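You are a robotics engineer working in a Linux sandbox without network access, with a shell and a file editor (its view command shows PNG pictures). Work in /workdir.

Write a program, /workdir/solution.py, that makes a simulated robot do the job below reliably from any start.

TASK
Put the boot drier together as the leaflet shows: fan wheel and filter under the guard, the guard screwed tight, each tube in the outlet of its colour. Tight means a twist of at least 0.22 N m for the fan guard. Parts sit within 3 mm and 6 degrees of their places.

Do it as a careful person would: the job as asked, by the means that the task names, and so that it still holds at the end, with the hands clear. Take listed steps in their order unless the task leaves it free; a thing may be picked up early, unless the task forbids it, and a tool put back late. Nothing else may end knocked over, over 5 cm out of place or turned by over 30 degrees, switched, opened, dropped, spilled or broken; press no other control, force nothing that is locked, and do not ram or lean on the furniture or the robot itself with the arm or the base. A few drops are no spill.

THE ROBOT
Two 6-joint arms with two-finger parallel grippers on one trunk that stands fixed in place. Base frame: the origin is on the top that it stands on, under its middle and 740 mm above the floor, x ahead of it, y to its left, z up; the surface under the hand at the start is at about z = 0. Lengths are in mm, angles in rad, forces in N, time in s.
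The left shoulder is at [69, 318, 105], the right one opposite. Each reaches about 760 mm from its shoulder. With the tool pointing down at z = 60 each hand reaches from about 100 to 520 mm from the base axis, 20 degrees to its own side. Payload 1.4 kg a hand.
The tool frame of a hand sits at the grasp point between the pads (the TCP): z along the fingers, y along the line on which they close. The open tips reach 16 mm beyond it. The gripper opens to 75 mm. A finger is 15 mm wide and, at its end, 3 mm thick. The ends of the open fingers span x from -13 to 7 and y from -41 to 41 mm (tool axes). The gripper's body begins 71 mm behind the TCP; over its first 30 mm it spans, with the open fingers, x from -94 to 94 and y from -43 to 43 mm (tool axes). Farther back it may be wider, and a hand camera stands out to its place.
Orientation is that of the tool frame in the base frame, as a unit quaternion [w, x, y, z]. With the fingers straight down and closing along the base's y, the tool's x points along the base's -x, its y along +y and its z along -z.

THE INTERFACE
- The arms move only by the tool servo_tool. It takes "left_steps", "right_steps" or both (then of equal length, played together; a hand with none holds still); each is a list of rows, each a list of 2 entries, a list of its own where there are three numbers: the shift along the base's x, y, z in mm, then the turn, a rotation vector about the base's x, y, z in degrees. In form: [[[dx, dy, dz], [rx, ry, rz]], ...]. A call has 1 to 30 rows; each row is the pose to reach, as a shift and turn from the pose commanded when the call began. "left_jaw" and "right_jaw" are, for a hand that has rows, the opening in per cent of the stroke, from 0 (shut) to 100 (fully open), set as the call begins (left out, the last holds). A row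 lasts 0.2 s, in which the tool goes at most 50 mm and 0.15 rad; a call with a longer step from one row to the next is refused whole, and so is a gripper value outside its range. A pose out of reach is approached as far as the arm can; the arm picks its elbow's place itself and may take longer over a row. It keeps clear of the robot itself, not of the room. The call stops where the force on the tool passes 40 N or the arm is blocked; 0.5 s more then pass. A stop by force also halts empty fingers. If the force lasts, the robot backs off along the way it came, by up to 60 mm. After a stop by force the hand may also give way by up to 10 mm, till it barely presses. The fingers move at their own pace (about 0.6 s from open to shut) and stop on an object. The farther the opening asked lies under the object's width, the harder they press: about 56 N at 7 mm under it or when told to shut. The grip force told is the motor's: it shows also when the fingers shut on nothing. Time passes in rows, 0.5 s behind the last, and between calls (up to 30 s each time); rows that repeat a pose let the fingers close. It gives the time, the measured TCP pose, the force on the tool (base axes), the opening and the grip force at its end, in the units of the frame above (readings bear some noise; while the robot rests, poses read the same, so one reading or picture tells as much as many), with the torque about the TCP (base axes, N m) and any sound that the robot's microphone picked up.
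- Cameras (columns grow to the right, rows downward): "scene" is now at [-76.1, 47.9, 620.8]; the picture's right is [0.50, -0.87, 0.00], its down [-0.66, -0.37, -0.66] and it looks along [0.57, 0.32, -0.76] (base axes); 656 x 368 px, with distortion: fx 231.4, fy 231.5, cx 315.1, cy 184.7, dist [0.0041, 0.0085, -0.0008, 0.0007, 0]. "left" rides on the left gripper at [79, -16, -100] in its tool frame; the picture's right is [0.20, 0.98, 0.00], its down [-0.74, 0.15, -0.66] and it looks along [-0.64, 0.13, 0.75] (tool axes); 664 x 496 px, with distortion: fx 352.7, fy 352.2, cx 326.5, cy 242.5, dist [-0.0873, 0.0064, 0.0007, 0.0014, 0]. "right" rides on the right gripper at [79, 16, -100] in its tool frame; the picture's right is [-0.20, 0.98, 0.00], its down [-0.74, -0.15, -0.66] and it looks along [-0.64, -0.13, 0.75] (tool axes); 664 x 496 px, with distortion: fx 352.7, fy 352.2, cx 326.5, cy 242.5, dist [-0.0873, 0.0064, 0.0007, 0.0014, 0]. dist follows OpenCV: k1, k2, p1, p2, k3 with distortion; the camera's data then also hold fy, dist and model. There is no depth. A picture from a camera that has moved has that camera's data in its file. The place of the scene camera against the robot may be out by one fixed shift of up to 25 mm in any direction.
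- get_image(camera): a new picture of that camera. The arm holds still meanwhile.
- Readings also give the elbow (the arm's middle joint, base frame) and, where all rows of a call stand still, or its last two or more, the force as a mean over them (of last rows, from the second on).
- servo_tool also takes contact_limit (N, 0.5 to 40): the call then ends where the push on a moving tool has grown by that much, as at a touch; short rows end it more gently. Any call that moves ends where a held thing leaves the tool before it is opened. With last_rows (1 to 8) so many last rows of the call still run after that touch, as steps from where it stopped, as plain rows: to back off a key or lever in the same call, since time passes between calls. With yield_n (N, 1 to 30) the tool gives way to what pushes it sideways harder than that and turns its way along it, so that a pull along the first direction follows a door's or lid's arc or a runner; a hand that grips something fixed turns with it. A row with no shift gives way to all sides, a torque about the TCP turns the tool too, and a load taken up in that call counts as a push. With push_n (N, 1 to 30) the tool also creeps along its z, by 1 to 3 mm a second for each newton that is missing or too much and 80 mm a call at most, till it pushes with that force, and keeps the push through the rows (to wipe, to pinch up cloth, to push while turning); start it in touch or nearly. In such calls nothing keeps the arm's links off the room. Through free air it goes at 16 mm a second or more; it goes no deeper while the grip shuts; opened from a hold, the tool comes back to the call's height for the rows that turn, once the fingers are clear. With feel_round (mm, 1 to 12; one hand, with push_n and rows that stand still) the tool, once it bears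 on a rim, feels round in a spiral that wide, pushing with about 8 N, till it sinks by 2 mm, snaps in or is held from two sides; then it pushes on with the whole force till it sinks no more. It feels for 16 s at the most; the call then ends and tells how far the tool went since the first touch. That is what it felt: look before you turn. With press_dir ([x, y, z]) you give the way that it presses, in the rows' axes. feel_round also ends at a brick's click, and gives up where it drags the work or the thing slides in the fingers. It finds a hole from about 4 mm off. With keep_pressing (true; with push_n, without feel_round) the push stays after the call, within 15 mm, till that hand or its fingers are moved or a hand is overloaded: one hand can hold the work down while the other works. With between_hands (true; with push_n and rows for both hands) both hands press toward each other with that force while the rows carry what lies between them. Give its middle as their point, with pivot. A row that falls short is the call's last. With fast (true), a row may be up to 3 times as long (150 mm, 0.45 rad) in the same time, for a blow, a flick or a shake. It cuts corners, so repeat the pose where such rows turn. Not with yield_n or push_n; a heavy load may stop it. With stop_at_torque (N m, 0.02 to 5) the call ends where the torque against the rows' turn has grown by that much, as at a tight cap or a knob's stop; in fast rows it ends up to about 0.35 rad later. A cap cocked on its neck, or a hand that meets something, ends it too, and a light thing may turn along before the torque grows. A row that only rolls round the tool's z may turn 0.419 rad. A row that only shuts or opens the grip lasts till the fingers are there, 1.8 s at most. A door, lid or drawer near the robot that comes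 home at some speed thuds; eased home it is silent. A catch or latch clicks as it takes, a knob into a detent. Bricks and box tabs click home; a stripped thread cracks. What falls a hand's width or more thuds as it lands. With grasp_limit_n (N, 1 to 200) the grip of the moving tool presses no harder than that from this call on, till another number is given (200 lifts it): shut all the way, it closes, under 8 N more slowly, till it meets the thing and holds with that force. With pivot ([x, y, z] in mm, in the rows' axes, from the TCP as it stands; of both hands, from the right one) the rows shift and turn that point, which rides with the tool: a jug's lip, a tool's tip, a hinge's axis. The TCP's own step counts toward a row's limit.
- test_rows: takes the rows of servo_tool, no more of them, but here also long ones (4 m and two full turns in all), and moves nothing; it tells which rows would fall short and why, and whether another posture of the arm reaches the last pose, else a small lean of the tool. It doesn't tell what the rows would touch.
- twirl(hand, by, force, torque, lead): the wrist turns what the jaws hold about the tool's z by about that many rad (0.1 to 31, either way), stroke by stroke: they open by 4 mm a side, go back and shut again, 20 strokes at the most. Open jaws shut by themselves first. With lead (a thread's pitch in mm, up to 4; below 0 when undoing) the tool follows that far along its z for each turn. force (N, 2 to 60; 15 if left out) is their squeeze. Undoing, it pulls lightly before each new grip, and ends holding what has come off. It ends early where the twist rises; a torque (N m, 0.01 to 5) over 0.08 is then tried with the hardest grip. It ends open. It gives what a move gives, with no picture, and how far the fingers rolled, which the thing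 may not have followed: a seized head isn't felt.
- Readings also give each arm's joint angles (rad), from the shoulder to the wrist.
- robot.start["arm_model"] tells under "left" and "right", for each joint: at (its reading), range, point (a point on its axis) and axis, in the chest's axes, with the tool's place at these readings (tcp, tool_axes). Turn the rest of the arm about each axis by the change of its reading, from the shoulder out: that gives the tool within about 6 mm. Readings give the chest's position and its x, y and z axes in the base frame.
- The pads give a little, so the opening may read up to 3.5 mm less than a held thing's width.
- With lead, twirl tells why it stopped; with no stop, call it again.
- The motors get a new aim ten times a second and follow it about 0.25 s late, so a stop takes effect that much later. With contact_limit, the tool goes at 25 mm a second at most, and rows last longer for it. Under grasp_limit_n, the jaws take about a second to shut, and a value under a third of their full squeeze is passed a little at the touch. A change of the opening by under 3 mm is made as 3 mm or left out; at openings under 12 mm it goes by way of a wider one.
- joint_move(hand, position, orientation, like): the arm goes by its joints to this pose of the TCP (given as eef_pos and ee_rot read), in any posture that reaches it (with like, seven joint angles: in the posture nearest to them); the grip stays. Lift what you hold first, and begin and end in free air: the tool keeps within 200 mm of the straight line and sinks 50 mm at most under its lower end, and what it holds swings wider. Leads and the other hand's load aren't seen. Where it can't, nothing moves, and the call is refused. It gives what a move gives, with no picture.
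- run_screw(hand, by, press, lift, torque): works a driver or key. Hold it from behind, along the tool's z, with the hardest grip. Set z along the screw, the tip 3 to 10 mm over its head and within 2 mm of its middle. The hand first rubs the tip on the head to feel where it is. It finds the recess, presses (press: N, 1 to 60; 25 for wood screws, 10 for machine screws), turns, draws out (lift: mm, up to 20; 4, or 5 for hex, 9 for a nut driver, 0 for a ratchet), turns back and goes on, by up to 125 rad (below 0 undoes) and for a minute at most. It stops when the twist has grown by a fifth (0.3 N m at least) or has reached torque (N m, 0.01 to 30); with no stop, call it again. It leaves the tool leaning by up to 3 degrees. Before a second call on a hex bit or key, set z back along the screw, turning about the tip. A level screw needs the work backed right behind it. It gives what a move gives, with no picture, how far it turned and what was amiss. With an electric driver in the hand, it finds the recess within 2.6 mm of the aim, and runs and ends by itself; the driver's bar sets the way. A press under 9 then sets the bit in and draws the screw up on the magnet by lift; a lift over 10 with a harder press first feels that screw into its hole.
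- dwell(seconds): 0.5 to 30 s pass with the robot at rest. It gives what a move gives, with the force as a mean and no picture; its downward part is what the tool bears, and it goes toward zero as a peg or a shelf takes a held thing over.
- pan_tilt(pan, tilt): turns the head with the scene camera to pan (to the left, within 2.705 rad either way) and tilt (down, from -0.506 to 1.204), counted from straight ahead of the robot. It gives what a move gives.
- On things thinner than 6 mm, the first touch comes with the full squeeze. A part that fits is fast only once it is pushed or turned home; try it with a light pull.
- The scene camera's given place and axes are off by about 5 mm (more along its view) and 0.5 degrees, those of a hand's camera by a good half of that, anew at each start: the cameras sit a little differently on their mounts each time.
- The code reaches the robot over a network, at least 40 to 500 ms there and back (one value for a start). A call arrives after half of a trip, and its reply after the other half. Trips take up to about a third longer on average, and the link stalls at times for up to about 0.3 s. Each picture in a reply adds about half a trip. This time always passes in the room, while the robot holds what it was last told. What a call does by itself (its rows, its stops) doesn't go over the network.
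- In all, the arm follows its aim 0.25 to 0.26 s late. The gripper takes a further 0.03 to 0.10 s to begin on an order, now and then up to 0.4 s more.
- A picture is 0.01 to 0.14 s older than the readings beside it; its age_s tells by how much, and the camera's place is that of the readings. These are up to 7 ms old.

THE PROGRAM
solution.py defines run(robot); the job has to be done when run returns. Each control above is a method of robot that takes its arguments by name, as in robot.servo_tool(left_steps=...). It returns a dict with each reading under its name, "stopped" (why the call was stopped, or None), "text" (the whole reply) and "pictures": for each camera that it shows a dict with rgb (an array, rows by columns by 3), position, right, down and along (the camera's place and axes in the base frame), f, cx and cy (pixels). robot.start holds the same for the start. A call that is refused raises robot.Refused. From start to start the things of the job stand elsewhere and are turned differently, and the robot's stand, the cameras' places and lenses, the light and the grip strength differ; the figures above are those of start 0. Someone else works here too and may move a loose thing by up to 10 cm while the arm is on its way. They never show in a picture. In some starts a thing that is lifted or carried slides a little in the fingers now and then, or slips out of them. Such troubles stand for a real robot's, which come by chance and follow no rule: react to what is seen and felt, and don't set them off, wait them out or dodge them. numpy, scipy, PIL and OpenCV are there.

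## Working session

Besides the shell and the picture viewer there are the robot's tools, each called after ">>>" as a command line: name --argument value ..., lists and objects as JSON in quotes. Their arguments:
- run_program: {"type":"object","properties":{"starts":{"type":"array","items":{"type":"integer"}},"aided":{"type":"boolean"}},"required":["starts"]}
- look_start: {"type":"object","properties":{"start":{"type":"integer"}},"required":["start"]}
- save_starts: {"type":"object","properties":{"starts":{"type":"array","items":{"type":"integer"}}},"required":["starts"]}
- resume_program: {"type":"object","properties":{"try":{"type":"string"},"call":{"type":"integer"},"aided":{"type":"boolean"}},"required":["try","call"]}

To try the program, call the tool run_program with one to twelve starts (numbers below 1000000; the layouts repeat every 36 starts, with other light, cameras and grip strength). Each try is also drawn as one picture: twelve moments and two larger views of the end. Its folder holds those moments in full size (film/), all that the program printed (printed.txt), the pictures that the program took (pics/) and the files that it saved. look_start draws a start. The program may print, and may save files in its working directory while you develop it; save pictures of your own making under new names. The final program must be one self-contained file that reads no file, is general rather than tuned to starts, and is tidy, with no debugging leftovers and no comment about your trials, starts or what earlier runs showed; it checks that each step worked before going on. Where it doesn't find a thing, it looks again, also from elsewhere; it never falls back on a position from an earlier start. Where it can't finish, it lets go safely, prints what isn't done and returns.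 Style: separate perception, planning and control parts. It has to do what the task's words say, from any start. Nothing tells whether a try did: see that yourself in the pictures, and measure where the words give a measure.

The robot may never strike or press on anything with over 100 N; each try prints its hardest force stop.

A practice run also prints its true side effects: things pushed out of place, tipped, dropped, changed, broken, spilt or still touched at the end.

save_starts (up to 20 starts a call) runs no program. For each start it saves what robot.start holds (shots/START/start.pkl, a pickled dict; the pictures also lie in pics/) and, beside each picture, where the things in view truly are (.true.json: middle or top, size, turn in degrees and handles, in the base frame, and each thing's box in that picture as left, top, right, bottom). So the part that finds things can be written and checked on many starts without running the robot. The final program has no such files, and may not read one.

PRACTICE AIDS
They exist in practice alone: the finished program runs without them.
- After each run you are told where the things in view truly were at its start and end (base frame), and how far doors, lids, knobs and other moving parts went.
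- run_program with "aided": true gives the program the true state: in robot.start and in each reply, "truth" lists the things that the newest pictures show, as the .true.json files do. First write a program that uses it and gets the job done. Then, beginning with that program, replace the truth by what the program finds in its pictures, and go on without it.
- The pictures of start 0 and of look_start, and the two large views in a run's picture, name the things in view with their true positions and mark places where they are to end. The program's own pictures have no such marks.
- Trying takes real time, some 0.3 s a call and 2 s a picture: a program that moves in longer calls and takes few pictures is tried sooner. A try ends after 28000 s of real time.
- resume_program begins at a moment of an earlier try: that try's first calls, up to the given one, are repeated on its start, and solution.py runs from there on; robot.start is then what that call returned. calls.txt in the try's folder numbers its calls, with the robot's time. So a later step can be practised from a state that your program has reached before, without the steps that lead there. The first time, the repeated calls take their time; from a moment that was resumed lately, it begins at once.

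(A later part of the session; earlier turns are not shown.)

```bash
cd /workdir && cat src/10_geometry.py src/25_things.py src/27_body.py
```

```text
"""Assembles the boot drier: fan wheel, filter, guard, charcoal pots, tubes and nozzles.

Parts of this file: geometry, models, perception, planning, control, and the job itself.
Lengths are in mm and angles in rad; poses are 4 x 4 matrices.
"""
import contextlib
import functools
import itertools

import cv2
import numpy as np
from scipy.spatial import ConvexHull
from scipy.spatial.distance import cdist
from scipy.spatial.transform import Rotation

# ======================================================================================
# Geometry and arm kinematics
# ======================================================================================

DEG = np.pi / 180
UP = np.array([0.0, 0.0, 1.0])
HANDS = ("left", "right")
MIRROR = {"left": -1, "right": 1}
JOINT_LOW = np.array([-2.5, -1.53589, 0.03491, -1.53589, -1.53589, -2.05949])
JOINT_HIGH = np.array([2.5, 2.05949, 3.05433, 1.53589, 1.53589, 2.05949])
JOINT_AXES = [2, 1, 1, 1, 0, 2]
WRIST_TO_TCP = np.array([44.0, 0.0, 166.3])


def rot_x(a):
    c, s = np.cos(a), np.sin(a)
    return np.array([[1, 0, 0], [0, c, -s], [0, s, c]])


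def rot_y(a):
    c, s = np.cos(a), np.sin(a)
    return np.array([[c, 0, s], [0, 1, 0], [-s, 0, c]])


def rot_z(a):
    c, s = np.cos(a), np.sin(a)
    return np.array([[c, -s, 0], [s, c, 0], [0, 0, 1]])


def rot_of(vector):
    return cv2.Rodrigues(np.array(vector, float))[0]


def rotvec(rot):
    return Rotation.from_matrix(rot).as_rotvec()


def pose(rot=None, at=(0, 0, 0)):
    out = np.eye(4)
    out[:3, 3] = at
    if rot is not None:
        out[:3, :3] = rot
    return out


def inverse(frame):
    return pose(frame[:3, :3].T, -frame[:3, :3].T @ frame[:3, 3])


def apply(frame, points):
    return np.asarray(points, float) @ frame[:3, :3].T + frame[:3, 3]


def local(frame, points):
    return (np.asarray(points, float) - frame[:3, 3]) @ frame[:3, :3]


def shifted(frame, by):
    return pose(frame[:3, :3], frame[:3, 3] + by)


def nudged(frame, step):
    """The frame after a small shift and a turn about its own origin."""
    return pose(rot_of(step[3:]) @ frame[:3, :3], frame[:3, 3] + step[:3])


def difference(frame, origin):
    """The step that nudges origin into frame."""
    return np.r_[frame[:3, 3] - origin[:3, 3], rotvec(frame[:3, :3] @ origin[:3, :3].T)]


def unit(v):
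    return v / np.maximum(np.linalg.norm(v, axis=-1, keepdims=True), 1e-9)


def length(v):
    return float(np.linalg.norm(v))


def turn_between(a, b):
    """The least rotation that takes direction a to direction b."""
    axis = np.cross(a, b)
    return rot_of(unit(axis) * np.arctan2(length(axis), a @ b))


def lean(frame):
    """The angle between a frame's z axis and the vertical."""
    return float(np.arccos(np.clip(frame[2, 2], -1, 1)))


def lying(frame):
    return abs(frame[2, 2]) < 0.9


def tool_rotation(heading, tilt):
    """Fingers closing level, pointing down and tipped by tilt toward the heading."""
    return rot_z(heading) @ rot_y(np.pi - tilt)


def arm_foot(hand):
    return np.array([60.0, -300.0 * MIRROR[hand], 105.0])


def bearing(hand, point):
    way = point[:2] - arm_foot(hand)[:2]
    return float(np.arctan2(way[1], way[0]))


def link_frames(hand, q):
    """The frames of the six links and of the tool."""
    frames = [pose(rot_z(q[0]), arm_foot(hand))]
    for rot, at in ((rot_y(q[1]), (20, 0, 0)), (rot_y(q[2]), (0, 0, 264)),
                    (rot_y(q[3]), (-60, 0, 245)), (rot_x(q[4]), (0, 0, 74)),
                    (rot_z(q[5]), (0, 0, 0)), (None, WRIST_TO_TCP)):
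        frames.append(frames[-1] @ pose(rot, at))
    return frames


def forward(hand, q):
    return link_frames(hand, q)[-1]


def solve_joints(hand, tool):
    """The joint angles for a tool pose regardless of their limits, or None if it is too far."""
    wrist = apply(tool, -WRIST_TO_TCP) - arm_foot(hand)
    swing = np.arctan2(wrist[1], wrist[0])
    m = rot_z(-swing) @ tool[:3, :3]
    pitch = (np.arctan2(m[0, 2], m[2, 2]) + 1.2) % (2 * np.pi) - 1.2
    out = np.hypot(wrist[0], wrist[1]) - 20 - 74 * np.sin(pitch)
    up = wrist[2] - 74 * np.cos(pitch)
    upper, fore = 264.0, np.hypot(60, 245)
    cosine = (out * out + up * up - upper * upper - fore * fore) / (2 * upper * fore)
    if not -1 < cosine < 1.1:
        return None
    bend = np.arccos(min(cosine, 1))
    shoulder = np.arctan2(out, up) - np.arctan2(fore * np.sin(bend), upper + fore * np.cos(bend))
    elbow = bend + np.arctan2(60, 245)
    return np.array([swing, shoulder, elbow, pitch - shoulder - elbow,
                     np.arcsin(np.clip(-m[1, 2], -1, 1)), np.arctan2(m[1, 0], m[1, 1])])


class Kind:
    """A kind of thing: its solids, each with its offset, and how it can be held.

    grips lists, the best first: the height of the grip on the axis, the width there, and how
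    far beyond the TCP the pads take it. tilts is the range of the fingers' angle to the axis.
    """

    def __init__(self, name, solids, grips=(), tilts=(-20, 90), tracked=True):
        self.name, self.grips, self.tilts, self.tracked = name, grips, tilts, tracked
        pairs = [solid if isinstance(solid, tuple) else (solid, (0, 0)) for solid in solids]
        self.pieces = [(solid, np.array([*at, 0.0])) for solid, at in pairs]
        self.colour = self.pieces[0][0].colour
        self.skin = np.vstack([solid.skin + at for solid, at in self.pieces])
        self.height = self.skin[:, 2].max()
        self.radius = np.hypot(self.skin[:, 0], self.skin[:, 1]).max()
        self.extent = np.hypot(self.radius, self.height / 2)

    def rests(self):
        """The poses in which a round part can lie still on a level surface."""
        corners = np.vstack([solid.corners for solid, _ in self.pieces])
        half = np.c_[np.hypot(corners[:, 0], corners[:, 1]), corners[:, 2]]
        hull = ConvexHull(np.vstack([half, half * [-1, 1]]).round(2))
        rests = []
        for (a, b), (r, z, offset) in zip(hull.points[hull.simplices], hull.equations):
            share = ([0, self.skin[:, 2].mean()] - a) @ (b - a) / length(b - a) ** 2
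            if r > -1e-6 and 0 < share < 1 and length(b - a) > 6:
                rests.append(pose(rot_y(np.pi - np.arctan2(r, z)), -offset * UP))
        return rests


class Thing:
    """A thing in the room with its estimated pose; the origin is the middle of its foot."""

    def __init__(self, kind, frame, carrier=None):
        self.kind, self.frame, self.carrier = kind, frame, carrier

    @property
    def foot(self):
        return self.frame[:3, 3]

    @property
    def axis(self):
        return self.frame[:3, 2]

    @property
    def middle(self):
        return self.foot + self.axis * self.kind.height / 2

    @property
    def root(self):
        """What stands on the table and carries this thing, or the thing itself."""
        return self.carrier.root if self.carrier else self

    def nudge(self, step):
        self.frame = nudged(self.frame, step)

    def pieces(self, frame=None):
        frame = self.frame if frame is None else frame
        return [(solid, frame @ pose(at=at)) for solid, at in self.kind.pieces]


def fan_blades():
    blade = box_corners((6, 21.5), (-5.1, 5.1), (-0.7, 0.7)) @ rot_x(42 * DEG).T + UP * 5.3
    return [Convex(blade @ rot_z(k * np.pi / 3).T, "orange", 4.0) for k in range(6)]


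DECK = 45.0
THREAD_LEAD, GUARD_LOOSE, GUARD_TIGHT = 2.0 / (2 * np.pi), 67.3, 61.5
WELL_AT, WELL_TOP, SHAFT_TOP = (0.0, 0.9), 70.0, 62.0
SOCKETS_AT, SOCKET_TOP = ((-108.2, -32.6), (108.2, -32.6)), 56.6
BOOT_OUTLETS_AT = ((-77.5, 27.0), (77.5, 27.0))
GLOVE_OUTLETS_AT, OUTLET_TOP = ((-140.8, 27.0), (140.8, 27.0)), 65.5

BASE = Kind("blower base", [
    Convex(box_corners((-169.6, 169.6), (-59.5, 59.5), (0, DECK), 2.3), "dark"),
    (sleeve(24.0, 26.4, DECK, WELL_TOP), WELL_AT),
    (Round([(0, DECK), (2.2, DECK), (2.2, SHAFT_TOP), (0, SHAFT_TOP)]), WELL_AT),
    *[(sleeve(12.4, 15.4, DECK, SOCKET_TOP), at) for at in SOCKETS_AT],
    *[(sleeve(15.6, 19.05, DECK, OUTLET_TOP, "blue"), at) for at in BOOT_OUTLETS_AT],
    *[(sleeve(15.6, 19.05, DECK, OUTLET_TOP, "yellow"), at) for at in GLOVE_OUTLETS_AT]])
WHEEL = Kind("fan wheel", [
    Round([(3.2, 0), (7, 0), (7, 20), (3.2, 20)], "orange", [(3.2, 20)], [3]), *fan_blades()],
    [(16.5, 14, 11)], (10, 30))
FILTER = Kind("air filter", [
    Round([(0, 0), (22.6, 0), (22.6, 4), (26, 4), (26, 11.4), (25.4, 12), (19, 12), (0, 12)],
          "green", [(19.05, 12.2)], [0, 6])],
    [(9.5, 52, 11.5)], (-10, 20))
GUARD = Kind("fan guard", [
    Round([(26.8, 0), (29.9, 0), (29.9, 15.5), (29.1, 18.5), (0, 18.5), (0, 16), (26.8, 16)],
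          "dark", [(26.8, 18.6)])],
    [(11.5, 60, 7)], (0, 10))
POT = Kind("charcoal pot", [
    Round([(0, 0), (11, 0), (12, 1), (12, 29), (11, 30), (9, 30), (0, 30)], "red", [(9, 30)], [5])],
    [(24, 24, 7)], (-20, 60))
BOOT_TUBE = Kind("boot tube", [sleeve(12.1, 14.9, 0, 100, "blue")],
                 [(65, 29.8, 4), (78, 29.8, 5), (90, 29.8, 8)])
GLOVE_TUBE = Kind("glove tube", [sleeve(12.1, 14.9, 0, 70, "yellow")],
                  [(50, 29.8, 4), (62, 29.8, 8)])
BOOT_NOZZLE = Kind("boot nozzle", [
    Round([(0, 0), (11.6, 0), (11.6, 16), (16.1, 16), (16.1, 28), (24, 36.2), (24, 50), (17.2, 58.9),
           (7.6, 61.8), (0, 61.8)], "white", [(24.2, z) for z in (40, 42, 45, 47)], [0, 2, 3, 4, 5])],
    [(44, 48, 6)])
GLOVE_NOZZLE = Kind("glove nozzle", [
    Round([(0, 0), (11.6, 0), (11.6, 16), (16.1, 16), (15.8, 31), (7, 67.8), (3.9, 71), (0, 71)],
          "grey", [(16.2, z) for z in (20, 22, 25, 27)], [0, 2, 3])],
    [(27, 32, 8), (36, 32, 7), (46, 28, 7)])
TUBE_BOARD = Kind("tube board", [
    Convex(box_corners((-65, 65), (-70, 70), (0, 10)), "wood"),
    *[(Round([(0, 10), (11, 10), (11, 21), (0, 21)]), at)
      for at in itertools.product((-35, 35), (-40, 40))]], tracked=False)
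NOZZLE_HOLDER = Kind("nozzle holder", [Convex(box_corners((-65, 65), (-70, 70), (0, 22)), "wood")],
                     tracked=False)
LEAFLET = Kind("leaflet", [
    Convex([(x, y, z) for x in (-210, 210) for y, z in ((-96, 0), (-92, 0), (44, 265), (48, 265))],
           "print", 30.0, front=(0, -1, 0)),
    Convex([(x, y, z) for x in (-150, 150) for y, z in ((-92, 0), (96, 0), (20, 210))], spacing=60.0)],
    tracked=False)


def rack_places(glove_kind, boot_kind, height):
    return [(kind, np.array([x, y, height]))
            for kind, y in ((glove_kind, -40), (boot_kind, 40)) for x in (-35, 35)]


RACKED = {TUBE_BOARD: rack_places(GLOVE_TUBE, BOOT_TUBE, 10.0),
          NOZZLE_HOLDER: rack_places(GLOVE_NOZZLE, BOOT_NOZZLE, 6.0)}

FINGERTIP = [(6.2, 0, 14.8), (6.2, 2.7, 14.8), (-6.3, 0, 14.8), (-6.3, 3, 14.8),
             (6.2, 1.2, -18), (6.2, 8.8, -18), (-35, 1.3, -18), (-35, 13.2, -18)]
FINGER_ROOT = [*FINGERTIP[4:], (7, 6, -73), (7, 21, -73), (7, 19, -56), (-94, 6, -73),
               (-94, 38, -73), (-94, 38, -58), (-72, 3, -50), (-72, 29, -50)]
SIDES = (-1, 1)
FINGERTIPS = [Convex(np.array(FINGERTIP) * [1, side, 1], spacing=5.0) for side in SIDES]
FINGER_ROOTS = [Convex(np.array(FINGER_ROOT) * [1, side, 1]) for side in SIDES]
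PALM = Convex(box_corners((-96, 7), (-52, 52), (-101, -71)), spacing=14.0)
WRIST = Convex([(-44, 0, z) + 30 * out for z in (-205, -101)
                for out in compass(np.arange(8) * np.pi / 4)], spacing=20.0)
STALK = Convex(box_corners((-15, 80), (-22, 22), (-130, -116)), spacing=20.0)
CAMERA_RADIUS, CAMERA_BEHIND_LENS = 21.0, 25.0
CAMERA_BODY = Convex(unit(box_corners(SIDES, SIDES, SIDES, 0.6)) * CAMERA_RADIUS
                     - UP * CAMERA_BEHIND_LENS, spacing=20.0)
LINKS = [Convex(box_corners(*spans, 12), spacing=30.0) for spans in (
    ((-42, 55), (-45, 45), (-105, 35)), ((-36, 36), (-45, 45), (-30, 300)),
    ((-92, 32), (-45, 45), (-32, 277)), ((-34, 65), (-36, 36), (-30, 105)))]
PLATES = {hand: Convex(box_corners((-36, 36), (-100, 100), (-105, -95)) + arm_foot(hand), spacing=100.0)
          for hand in HANDS}
MOUNTINGS = [Convex(box_corners((-100, 5), (-50, 50), (-20, 70), 20), spacing=100.0),
             Convex(box_corners((-120, -30), (-30, 30), (0, 450)), spacing=100.0), *PLATES.values()]


def finger_pieces(solids, tool, width):
    return [(solid, tool @ pose(at=(0, side * width / 2, 0))) for solid, side in zip(solids, SIDES)]


def gripper_pieces(tool, width):
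    return ([(PALM, tool)] + finger_pieces(FINGERTIPS, tool, width)
            + finger_pieces(FINGER_ROOTS, tool, width))


def hand_pieces(tool, width, mount):
    return gripper_pieces(tool, width) + [(WRIST, tool), (STALK, tool), (CAMERA_BODY, tool @ mount)]


def link_pieces(hand, q):
    return list(zip(LINKS, link_frames(hand, q)))


class ArmModel:
    """Where a hand truly is at given joint readings.

    Its errors: joint offsets, sag under gravity, the seats of the gripper and of the arm's
    foot, and what is left over near the posture of the last picture.
    """

    MASSES = np.array([0, 1.47, 0.98, 0.47, 0.4, 0.75])
    MASS_CENTRES = np.array([(0, 0, 0, 1), (0, 0, 130, 1), (-54, 0, 120, 1), (0, 0, 55, 1),
                             (0, 0, 10, 1), (0, 0, 80, 1)], float)
    LEFTOVER = slice(24, 30)
    SPREAD = np.concatenate([
        np.array([1, 1, 1, 3.5, 3, 3]) * DEG, np.array([0, 0.12, 0.2, 0.7, 0.7, 0]) * DEG,
        np.repeat([1.5, 0.4 * DEG], 3), np.repeat([25.0, 1.5 * DEG], 3),
        np.repeat([0.9, 0.25 * DEG], 3)])

    def __init__(self, hand, told_mount):
        self.hand, self.told_mount, self.mount = hand, told_mount, told_mount
        self.errors = np.zeros(len(self.SPREAD))
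        self.last_posture = np.zeros(6)

    def nudge(self, step):
        self.errors += step

    def _gravity_torques(self, q):
        frames = np.array(link_frames(self.hand, q)[:6])
        moments = np.einsum("kij,kj->ki", frames, self.MASS_CENTRES)[:, :2] * self.MASSES[:, None]
        beyond = np.triu(np.ones((6, 6)))
        lever = beyond @ moments - (beyond @ self.MASSES)[:, None] * frames[:, :2, 3]
        axes = frames[range(6), :2, JOINT_AXES]
        return 9.81e-3 * (lever[:, 0] * axes[:, 1] - lever[:, 1] * axes[:, 0])

    def tool(self, q, errors=None):
        offsets, sag, seat, foot, leftover = (self.errors if errors is None else errors).reshape(5, 6)
        tool = forward(self.hand, q + offsets + sag * self._gravity_torques(q))
        tool = shifted(tool @ pose(rot_of(seat[3:]), seat[:3]), -arm_foot(self.hand))
        return nudged(pose(rot_of(foot[3:]), arm_foot(self.hand) + foot[:3]) @ tool, leftover)

    def camera(self, q):
        return self.tool(q) @ self.mount

    def slopes(self, q, frame):
        """How a frame that rides on the tool moves with each error."""
        origin = self.tool(q) @ frame
        return np.column_stack([difference(self.tool(q, self.errors + step) @ frame, origin)
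                                for step in 1e-4 * np.eye(len(self.errors))]) / 1e-4

    def prior(self):
        """The covariance of the errors: each is large, but the TCP is only some mm off."""
        ahead = pose(tool_rotation(0, 0), arm_foot(self.hand) + (280, 0, -35))
        slopes = self.slopes(solve_joints(self.hand, ahead), pose())[:3]
        shared = slopes * self.SPREAD ** 2
        return np.diag(self.SPREAD ** 2) - shared.T @ np.linalg.solve(
            shared @ slopes.T + 5.0 ** 2 * np.eye(3), shared)

    def joints(self, tool, rounds=3):
        """The joint readings at which the hand truly has this pose, or None if it is too far."""
        q = solve_joints(self.hand, shifted(tool, -15 * unit(tool[:3, 3] - arm_foot(self.hand))))
        for _ in range(rounds):
            if q is not None:
                q = solve_joints(self.hand, forward(self.hand, q) @ inverse(self.tool(q)) @ tool)
        return q
```

```bash
cd /workdir && cat dev/hook.py; cat dev/replay.py; sed -n 322,342p runs/023_start85/calls.txt | cut -c1-260
```

```text
# ---------------------------------------------------------------- development hook
import pickle as _pickle, traceback as _tb, time as _time
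np.set_printoptions(suppress=True, linewidth=200, precision=1)
_NOTES = []
def note(*a):
    _NOTES.append(" ".join(f"{x:.2f}" if isinstance(x, float) else str(x) for x in a))
def _short(t): return "".join(w[:2] for w in t.kind.name.split())
class _Rec:
    def __init__(s, robot): s._r = robot; s.start = robot.start; s.Refused = robot.Refused; s.log = [("start", {}, s._strip(robot.start))]
    def _strip(s, r):
        r = dict(r); r["pictures"] = {c: {k: v for k, v in p.items() if k != "rgb"} for c, p in (r.get("pictures") or {}).items()}; return r
    def __getattr__(s, name):
        def call(**kw):
            try: r = getattr(s._r, name)(**kw)
            except s.Refused as e:
                s.log.append((name, kw, {"refused": str(e)})); note(len(s.log) - 1, name, "REFUSED", e); raise
            s.log.append((name, kw, s._strip(r))); n = len(s.log) - 1
            if name == "get_image": note(n, "pic", kw["camera"]); return r
            if name in ("test_rows", "dwell"): return r
            h = kw.get("hand") or ("left" if "left_steps" in kw else "right")
            rows = kw.get(h + "_steps")
            known = ("t:", "stops so far", "chest", "head pan", "left joints allow", "right joints allow") + tuple(a + b for a in ("left_", "right_") for b in ("eef", "ee_", "contact", "mean f", "torque", "width", "grip_f", "joint", "elbow"))
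            extra = " / ".join(l for l in r["text"].split("\n") if l.strip() and not l.startswith(known))
            note(n, name[:5], f"{len(rows)}r {np.array(rows[-1][0])}" if rows else "", {k: (round(v, 2) if isinstance(v, float) else v) for k, v in kw.items() if k not in (h + "_steps", "hand", "press_dir")} or "",
                 "t", r.get("t"), "p", r.get(h + "_eef_pos"), "F", r.get(h + "_contact_force"), "Tz", (r.get(h + "_torque") or [0, 0, 0])[2], "w", r.get(h + "_width"), "g", r.get(h + "_grip_force"), extra[:400])
            return r
        return call
_observe, _measure, _survey = World.observe, World.measure_load, World.survey
_SHOTS = []
def _o(s, view, hand, *a, **k):
    seen = _observe(s, view, hand, *a, **k)
    if seen is None: return None
    f = view.fit
    note("    cam", f.steps[0, :3], f.steps[0, 3:] / DEG, " ".join(f"{_short(t)}:{f.certainty(t):.1f}" + (f"{f.steps[1 + i, :3]}" if length(f.steps[1 + i, :3]) > 1.5 else "") for i, t in enumerate(f.things)))
    if _KEEP:
        held = s.load.thing.pieces(s.arms[hand].tool(s.postures[hand]) @ s.load.in_tool) if s.load else []
        _SHOTS.append((len(_REC.log) - 1, view, [p for t in s.things for p in t.pieces()] + held))
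    return seen
def _m(s, view, hand, *a, **k):
    before = s.load.in_tool; ok = _measure(s, view, hand, *a, **k); d = difference(s.load.in_tool, before)
    note("    held", ok, d[:3], d[3:] / DEG); return ok
def _s(s, view):
    _survey(s, view); note("    unfound", [k.name for k in s.unfound()])
World.observe, World.measure_load, World.survey = _o, _m, _s
def _true(job, seat):
    T = [t for t in _REC.log[-1][2].get("truth", []) if t["name"] == seat.kind.name]
    if not T: return ""
    want = apply(seat.frame(seat.home), UP * seat.kind.height / 2)
    t = min(T, key=lambda t: length(t["centre"] - want))
    return f"T{np.array(t['centre'] - want)} {t['tilt']}"
def _errors(job):
    T = {(t["name"], tuple(t["centre"])): t for _, _, r in _REC.log for t in r.get("truth", [])}.values()
    out, shift = [], None
    for th in job.world.things:
        c = [t for t in T if t["name"] == th.kind.name]
        if c and not th.carrier:
            t = min(c, key=lambda t: length(t["centre"][:2] - th.foot[:2])); e = th.foot[:2] - t["centre"][:2]
            if shift is None: shift = e; out.append(f"shift{e}")
            a = (np.arctan2(th.frame[1, 0], th.frame[0, 0]) / DEG - t["yaw"] + 180) % 360 - 180
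            if length(e - shift) > 5 or th.kind.radius > 50: out.append(f"{_short(th)}{(e - shift).round()}" + (f"{a:.0f}" if th.kind.radius > 50 else ""))
    return " ".join(out)
_init = Mishap.__init__
def _mi(s, *a): _init(s, *a); note("!! MISHAP", *a)
Mishap.__init__ = _mi
_ainit = Assembly.__init__
def _asi(s, r):
    global _JOB
    _JOB = s; _ainit(s, r)
Assembly.__init__ = _asi
_run, _KEEP, _REC = run, False, None
def run(robot):
    global _REC
    _REC = _Rec(robot); t0 = _time.process_time()
    try: _run(_REC)
    except Exception: note(_tb.format_exc()); print(_tb.format_exc().splitlines()[-1][-100:])
    finally:
        note("cpu", _time.process_time() - t0)
        print("calls", len(_REC.log), "mishaps", dict(__import__("collections").Counter(n[14:60] for n in _NOTES if n.startswith("!!"))))
        if not _KEEP:
            _pickle.dump((_JOB.fitter.hand.name, _JOB.fitter.hand.arm.errors), open("errors.pkl", "wb"))
            _pickle.dump(_REC.log, open("log.pkl", "wb")); open("notes.txt", "w").write("\n".join(_NOTES) + "\n")
"""replay.py RUN [calls to draw...]: re-runs a try's program (or, with 'new', the current one) on its recorded replies."""
import sys,glob,pickle,cv2,numpy as np
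d=glob.glob(f'/workdir/runs/{sys.argv[1]}*')[0];args=sys.argv[2:]
src=open('/workdir/solution.py' if 'new' in args else d+'/solution.py').read()
want=[int(a) for a in args if a.isdigit()]
exec(compile(src,'solution.py','exec'));_KEEP=True
LOG=pickle.load(open(d+'/log.pkl','rb'))
PICS={c:sorted(glob.glob(f'{d}/pics/*_{c}.png'),key=lambda f:int(f.split('/')[-1].split('_')[0])) for c in('left','right','scene')}
class Over(BaseException): pass
class Fake:
    class Refused(Exception): pass
    def __init__(s): s.n=0;s.start=s.fill(0)
    def fill(s,n):
        r=dict(LOG[n][2])
        if 'refused' in r: raise s.Refused(r['refused'])
        r['pictures']={c:dict(p,rgb=cv2.imread(PICS[c].pop(0))[...,::-1].copy()) for c,p in r['pictures'].items()};return r
    def __getattr__(s,name):
        def call(**kw):
            s.n+=1
            _SHOTS[:]=[x for x in _SHOTS if x[0] in want]
            if s.n>=len(LOG) or (want and s.n>max(want)): raise Over
            if LOG[s.n][0]!=name: print('diverged at',s.n,name,LOG[s.n][0]);raise Over
            return s.fill(s.n)
        return call
_ai=Assembly.__init__
def _a(s,r):
    global A;A=s;_ai(s,r)
Assembly.__init__=_a
try: run(Fake())
except Over: pass
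if 'notes' in args: print('\n'.join(n[:250] for n in _NOTES[-14:]))
ims=[]
for n,v,pcs in _SHOTS:
    if n in want:
        k=1.25;im=cv2.resize((255*(v.rgb/255.)**.65).astype(np.uint8),None,fx=k,fy=k,interpolation=cv2.INTER_CUBIC)
        for u in (Outline(v,v.frame,pcs,pcs).pixels+.5)*k-.5: cv2.circle(im,tuple(np.round(u*8).astype(int).tolist()),5,(255,0,255),-1,cv2.LINE_AA,3)
        im=im[::-1,::-1][100:,60:-60].copy();cv2.putText(im,str(n),(5,25),0,.8,(0,255,0),2);ims.append(im)
if ims:
    c=min(len(ims),2 if len(ims)<5 else 3)
    while len(ims)%c: ims.append(ims[0]*0)
    cv2.imwrite('/workdir/pics/a.png',np.vstack([np.hstack(ims[i:i+c]) for i in range(0,len(ims),c)])[...,::-1])
if 'zoom' in args:
    ims=[]
    for n,v,pcs in _SHOTS:
        if n in want:
            c=v.project(apply(v.frame@inverse(A.fitter.hand.arm.mount),(0,0,20)));S=640;k=S/190;M=np.array([[k,0,S/2-k*c[0]],[0,k,S/2-k*c[1]]])
            im=cv2.warpAffine((255*(v.rgb/255.)**.65).astype(np.uint8),M,(S,S),flags=cv2.INTER_CUBIC)
            for u in Outline(v,v.frame,pcs,pcs).pixels@M[:,:2].T+M[:,2]: cv2.circle(im,tuple(np.round(u*8).astype(int).tolist()),9,(0,255,255),-1,cv2.LINE_AA,3)
            im=im[::-1,::-1].copy();cv2.putText(im,str(n),(5,25),0,.8,(0,255,0),2);ims.append(im)
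    c=min(3,len(ims))
    while len(ims)%c: ims.append(ims[0]*0)
    cv2.imwrite('/workdir/pics/a.png',np.vstack([np.hstack(ims[i:i+c]) for i in range(0,len(ims),c)])[...,::-1])
322 519.7 s servo_tool
323 521.0 s dwell
324 521.2 s get_image
325 522.4 s servo_tool
326 524.1 s servo_tool
327 525.5 s dwell
328 525.7 s get_image
329 526.8 s servo_tool
330 528.1 s servo_tool
331 529.4 s servo_tool
332 530.7 s servo_tool
333 532.3 s servo_tool
334 534.0 s servo_tool
335 534.9 s servo_tool
336 536.0 s servo_tool
337 542.1 s servo_tool
338 543.5 s dwell
339 543.6 s get_image
340 545.0 s servo_tool
341 546.2 s servo_tool
342 551.3 s servo_tool
```

```bash
cd /workdir && awk '/^316 /,/^352 /' runs/023_start85/notes.txt | cut -c1-330
```

```text
316 servo 11r [ 4.7 -0.7 -3.5]  t 507.10 p [526.6, 235.0, 144.8] F [0.4, 0.2, -0.4] Tz 0.02 w 28.30 g 37.40 
  pr 0.40 T[-1.8 -4.1  0.1] 0
317 servo 1r [0. 0. 0.] {'left_jaw': 57.73} t 508.10 p [524.8, 235.2, 142.2] F [-0.3, -0.4, -0.4] Tz 0.01 w 43.40 g 0.10 
318 servo 5r [-16.8   2.2  28.8]  t 509.80 p [506.2, 237.2, 165.4] F [4.1, -0.8, 0.9] Tz -0.03 w 43.40 g 0.10 
319 servo 8r [10.3 -7.7 -1.8] {'left_jaw': 100.0} t 512.30 p [516.1, 228.1, 165.8] F [-7.6, 1.3, -4.0] Tz -0.05 w 75.00 g 0.10 
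321 pic left
    cam [0.1 0.5 0.4] [-0.2  0.3 -0.1] blba:1.8 fagu:1.2 chpo:1.8 gltu:1.5 botu:1.8[0.2 0.2 1.6]
  placed [ 0.1 -0.5  1.6] 0.33 T[-2.4 -4.   0.1] 0
== boot tube cost 1.19 tilt 70.00 h 66.37
322 servo 21r [246.7 146.1 -22.1] {'left_jaw': 63.73} t 519.70 p [765.2, 374.3, 142.3] F [6.0, -0.5, 0.5] Tz 0.01 w 47.70 g 0.10 
324 pic left
    cam [ 0.2 -0.2  0.2] [ 0.1 -0.  -0. ] botu:1.8
325 servo 1r [ 7.8  2.7 -8.1]  t 522.40 p [769.2, 374.1, 140.1] F [-12.5, -1.0, -1.0] Tz 0.02 w 47.70 g 0.10 
326 servo 2r [ 20.6   1.8 -18.4] {'contact_limit': 20} t 524.10 p [789.1, 378.5, 114.7] F [-8.2, -0.9, -0.6] Tz -0.01 w 47.70 g 0.00 
328 pic left
    cam [-2.3  0.3 -0.1] [ 0.  -0.1  0. ] botu:1.8[2.3 0.3 0. ]
329 servo 1r [ 5.  0. -0.]  t 526.80 p [796.6, 379.4, 128.1] F [-11.3, -0.9, -0.9] Tz 0.00 w 47.70 g 0.00 
330 servo 3r [ 0.2 -0.1 -8.3]  t 528.10 p [796.8, 379.6, 109.2] F [6.2, 1.1, 1.5] Tz 0.03 w 47.70 g 0.00 
331 servo 3r [ 0.4 -0.3  3.3]  t 529.40 p [795.8, 380.0, 113.5] F [-5.2, -0.8, 0.1] Tz 0.01 w 47.70 g 0.00 
332 servo 3r [ 1.1 -0.5  1.2]  t 530.70 p [797.3, 379.1, 114.8] F [-9.6, -2.0, -0.7] Tz 0.01 w 47.70 g 0.10 
333 servo 1r [0. 0. 0.] {'grasp_limit_n': 40, 'left_jaw': 0.0} t 532.30 p [797.6, 379.8, 116.3] F [-7.5, -1.1, 0.4] Tz -0.05 w 28.90 g 38.20 
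334 servo 5r [-1.5  1.7 28.3]  t 534.00 p [796.5, 380.0, 134.7] F [12.8, 1.5, 0.4] Tz -0.01 w 28.90 g 37.50 stopped in row 5 (left hand): the force on the tool passed its limit at 40 N (the readings are from after the stop); the commanded pose is now the measured one
!! MISHAP stopped in row 5 (left hand): the force on the tool passed its limit at 40 N (the readings are from after the stop); the commanded pose is now the measured one
335 servo 1r [0. 0. 0.]  t 534.90 p [797.8, 379.5, 118.9] F [13.9, 1.3, 0.5] Tz -0.01 w 28.90 g 37.40 
336 servo 2r [-0.3 -0.6 10. ]  t 536.00 p [794.8, 379.0, 142.0] F [10.4, 0.7, 0.5] Tz 0.01 w 28.90 g 37.90 
337 servo 26r [-377.1 -260.6   32.1]  t 542.10 p [417.5, 119.0, 184.5] F [2.1, -1.3, 1.6] Tz 0.02 w 28.90 g 37.80 
339 pic left
    slack 1 [0.54, 0.8]
    slack 4 [0.46, 0.71]
    slack 10 [0.53, 0.8]
    held False [0. 0. 0.] [0. 0. 0.]
    cam [-0.  -0.  -0.9] [ 0.3 -0.   0. ] fagu:1.6[-0.2  1.7  0. ] gltu:1.7[-0.8  2.5  1.5] botu:1.8
340 servo 1r [-2.1  2.1 -5.9]  t 545.00 p [415.4, 120.4, 176.7] F [0.3, -1.8, 0.6] Tz 0.06 w 28.90 g 37.40 
341 servo 3r [ 1.3  0.1 -2.7]  t 546.20 p [416.2, 120.1, 175.4] F [-1.3, 0.0, 1.3] Tz -0.02 w 28.90 g 37.60 
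  entry 8.00 [-0.5 -0.   0.9] 26.88
342 servo 22r [-15.7   6.4 -23.3]  t 551.30 p [406.4, 123.6, 169.6] F [-2.5, 0.9, 2.7] Tz 0.02 w 28.90 g 37.20 
  sw 18.18
343 servo 15r [ 3.5 -1.7 -2.7]  t 555.20 p [406.8, 124.3, 159.3] F [2.0, 0.7, 4.0] Tz 0.00 w 28.80 g 37.30 
  pr 7.40 T[ 4.6 -7.1 10.1] 8
344 servo 30r [0. 0. 0.]  t 561.90 p [407.3, 124.0, 158.8] F [-2.4, 0.6, 1.0] Tz 0.08 w 28.80 g 36.90 
345 servo 11r [0. 0. 0.]  t 564.80 p [407.7, 123.6, 158.8] F [-0.1, 0.2, -2.2] Tz 0.13 w 28.80 g 37.00 
  pr 6.80 T[ 4.6 -7.1  9.1] 9
346 servo 30r [0. 0. 0.]  t 571.50 p [408.1, 124.4, 158.4] F [-1.6, 1.4, 1.7] Tz 0.06 w 28.80 g 36.20 
347 servo 1r [0. 0. 0.] {'left_jaw': 58.4} t 572.60 p [407.7, 124.4, 156.8] F [-0.4, 0.8, 1.1] Tz 0.02 w 43.80 g 0.10 
348 servo 5r [-17.8   7.9  31.6]  t 574.30 p [387.6, 132.7, 177.7] F [2.0, -1.1, 0.8] Tz -0.01 w 43.80 g 0.00 
349 servo 11r [ 26.1 -18.9 -12.2] {'left_jaw': 100.0} t 577.20 p [415.9, 113.9, 167.7] F [-2.7, 1.4, -1.9] Tz -0.02 w 74.80 g 0.00 
351 pic left
    cam [-0.4 -0.3 -0.8] [ 0.2 -0.2  0. ] blba:1.9 fagu:1.7 chpo:1.7 gltu:1.6 gltu:1.7 botu:1.6 botu:1.8
  placed [ 0.2 -0.1  1.3] 0.28 T[-1.8 -4.6  0.1] 0
352 servo 21r [-321.   -35.2  -23. ] {'left_jaw': 100.0} t 584.20 p [93.0, 78.1, 144.4] F [0.6, -1.3, 0.8] Tz 0.04 w 74.80 g 0.10 
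```

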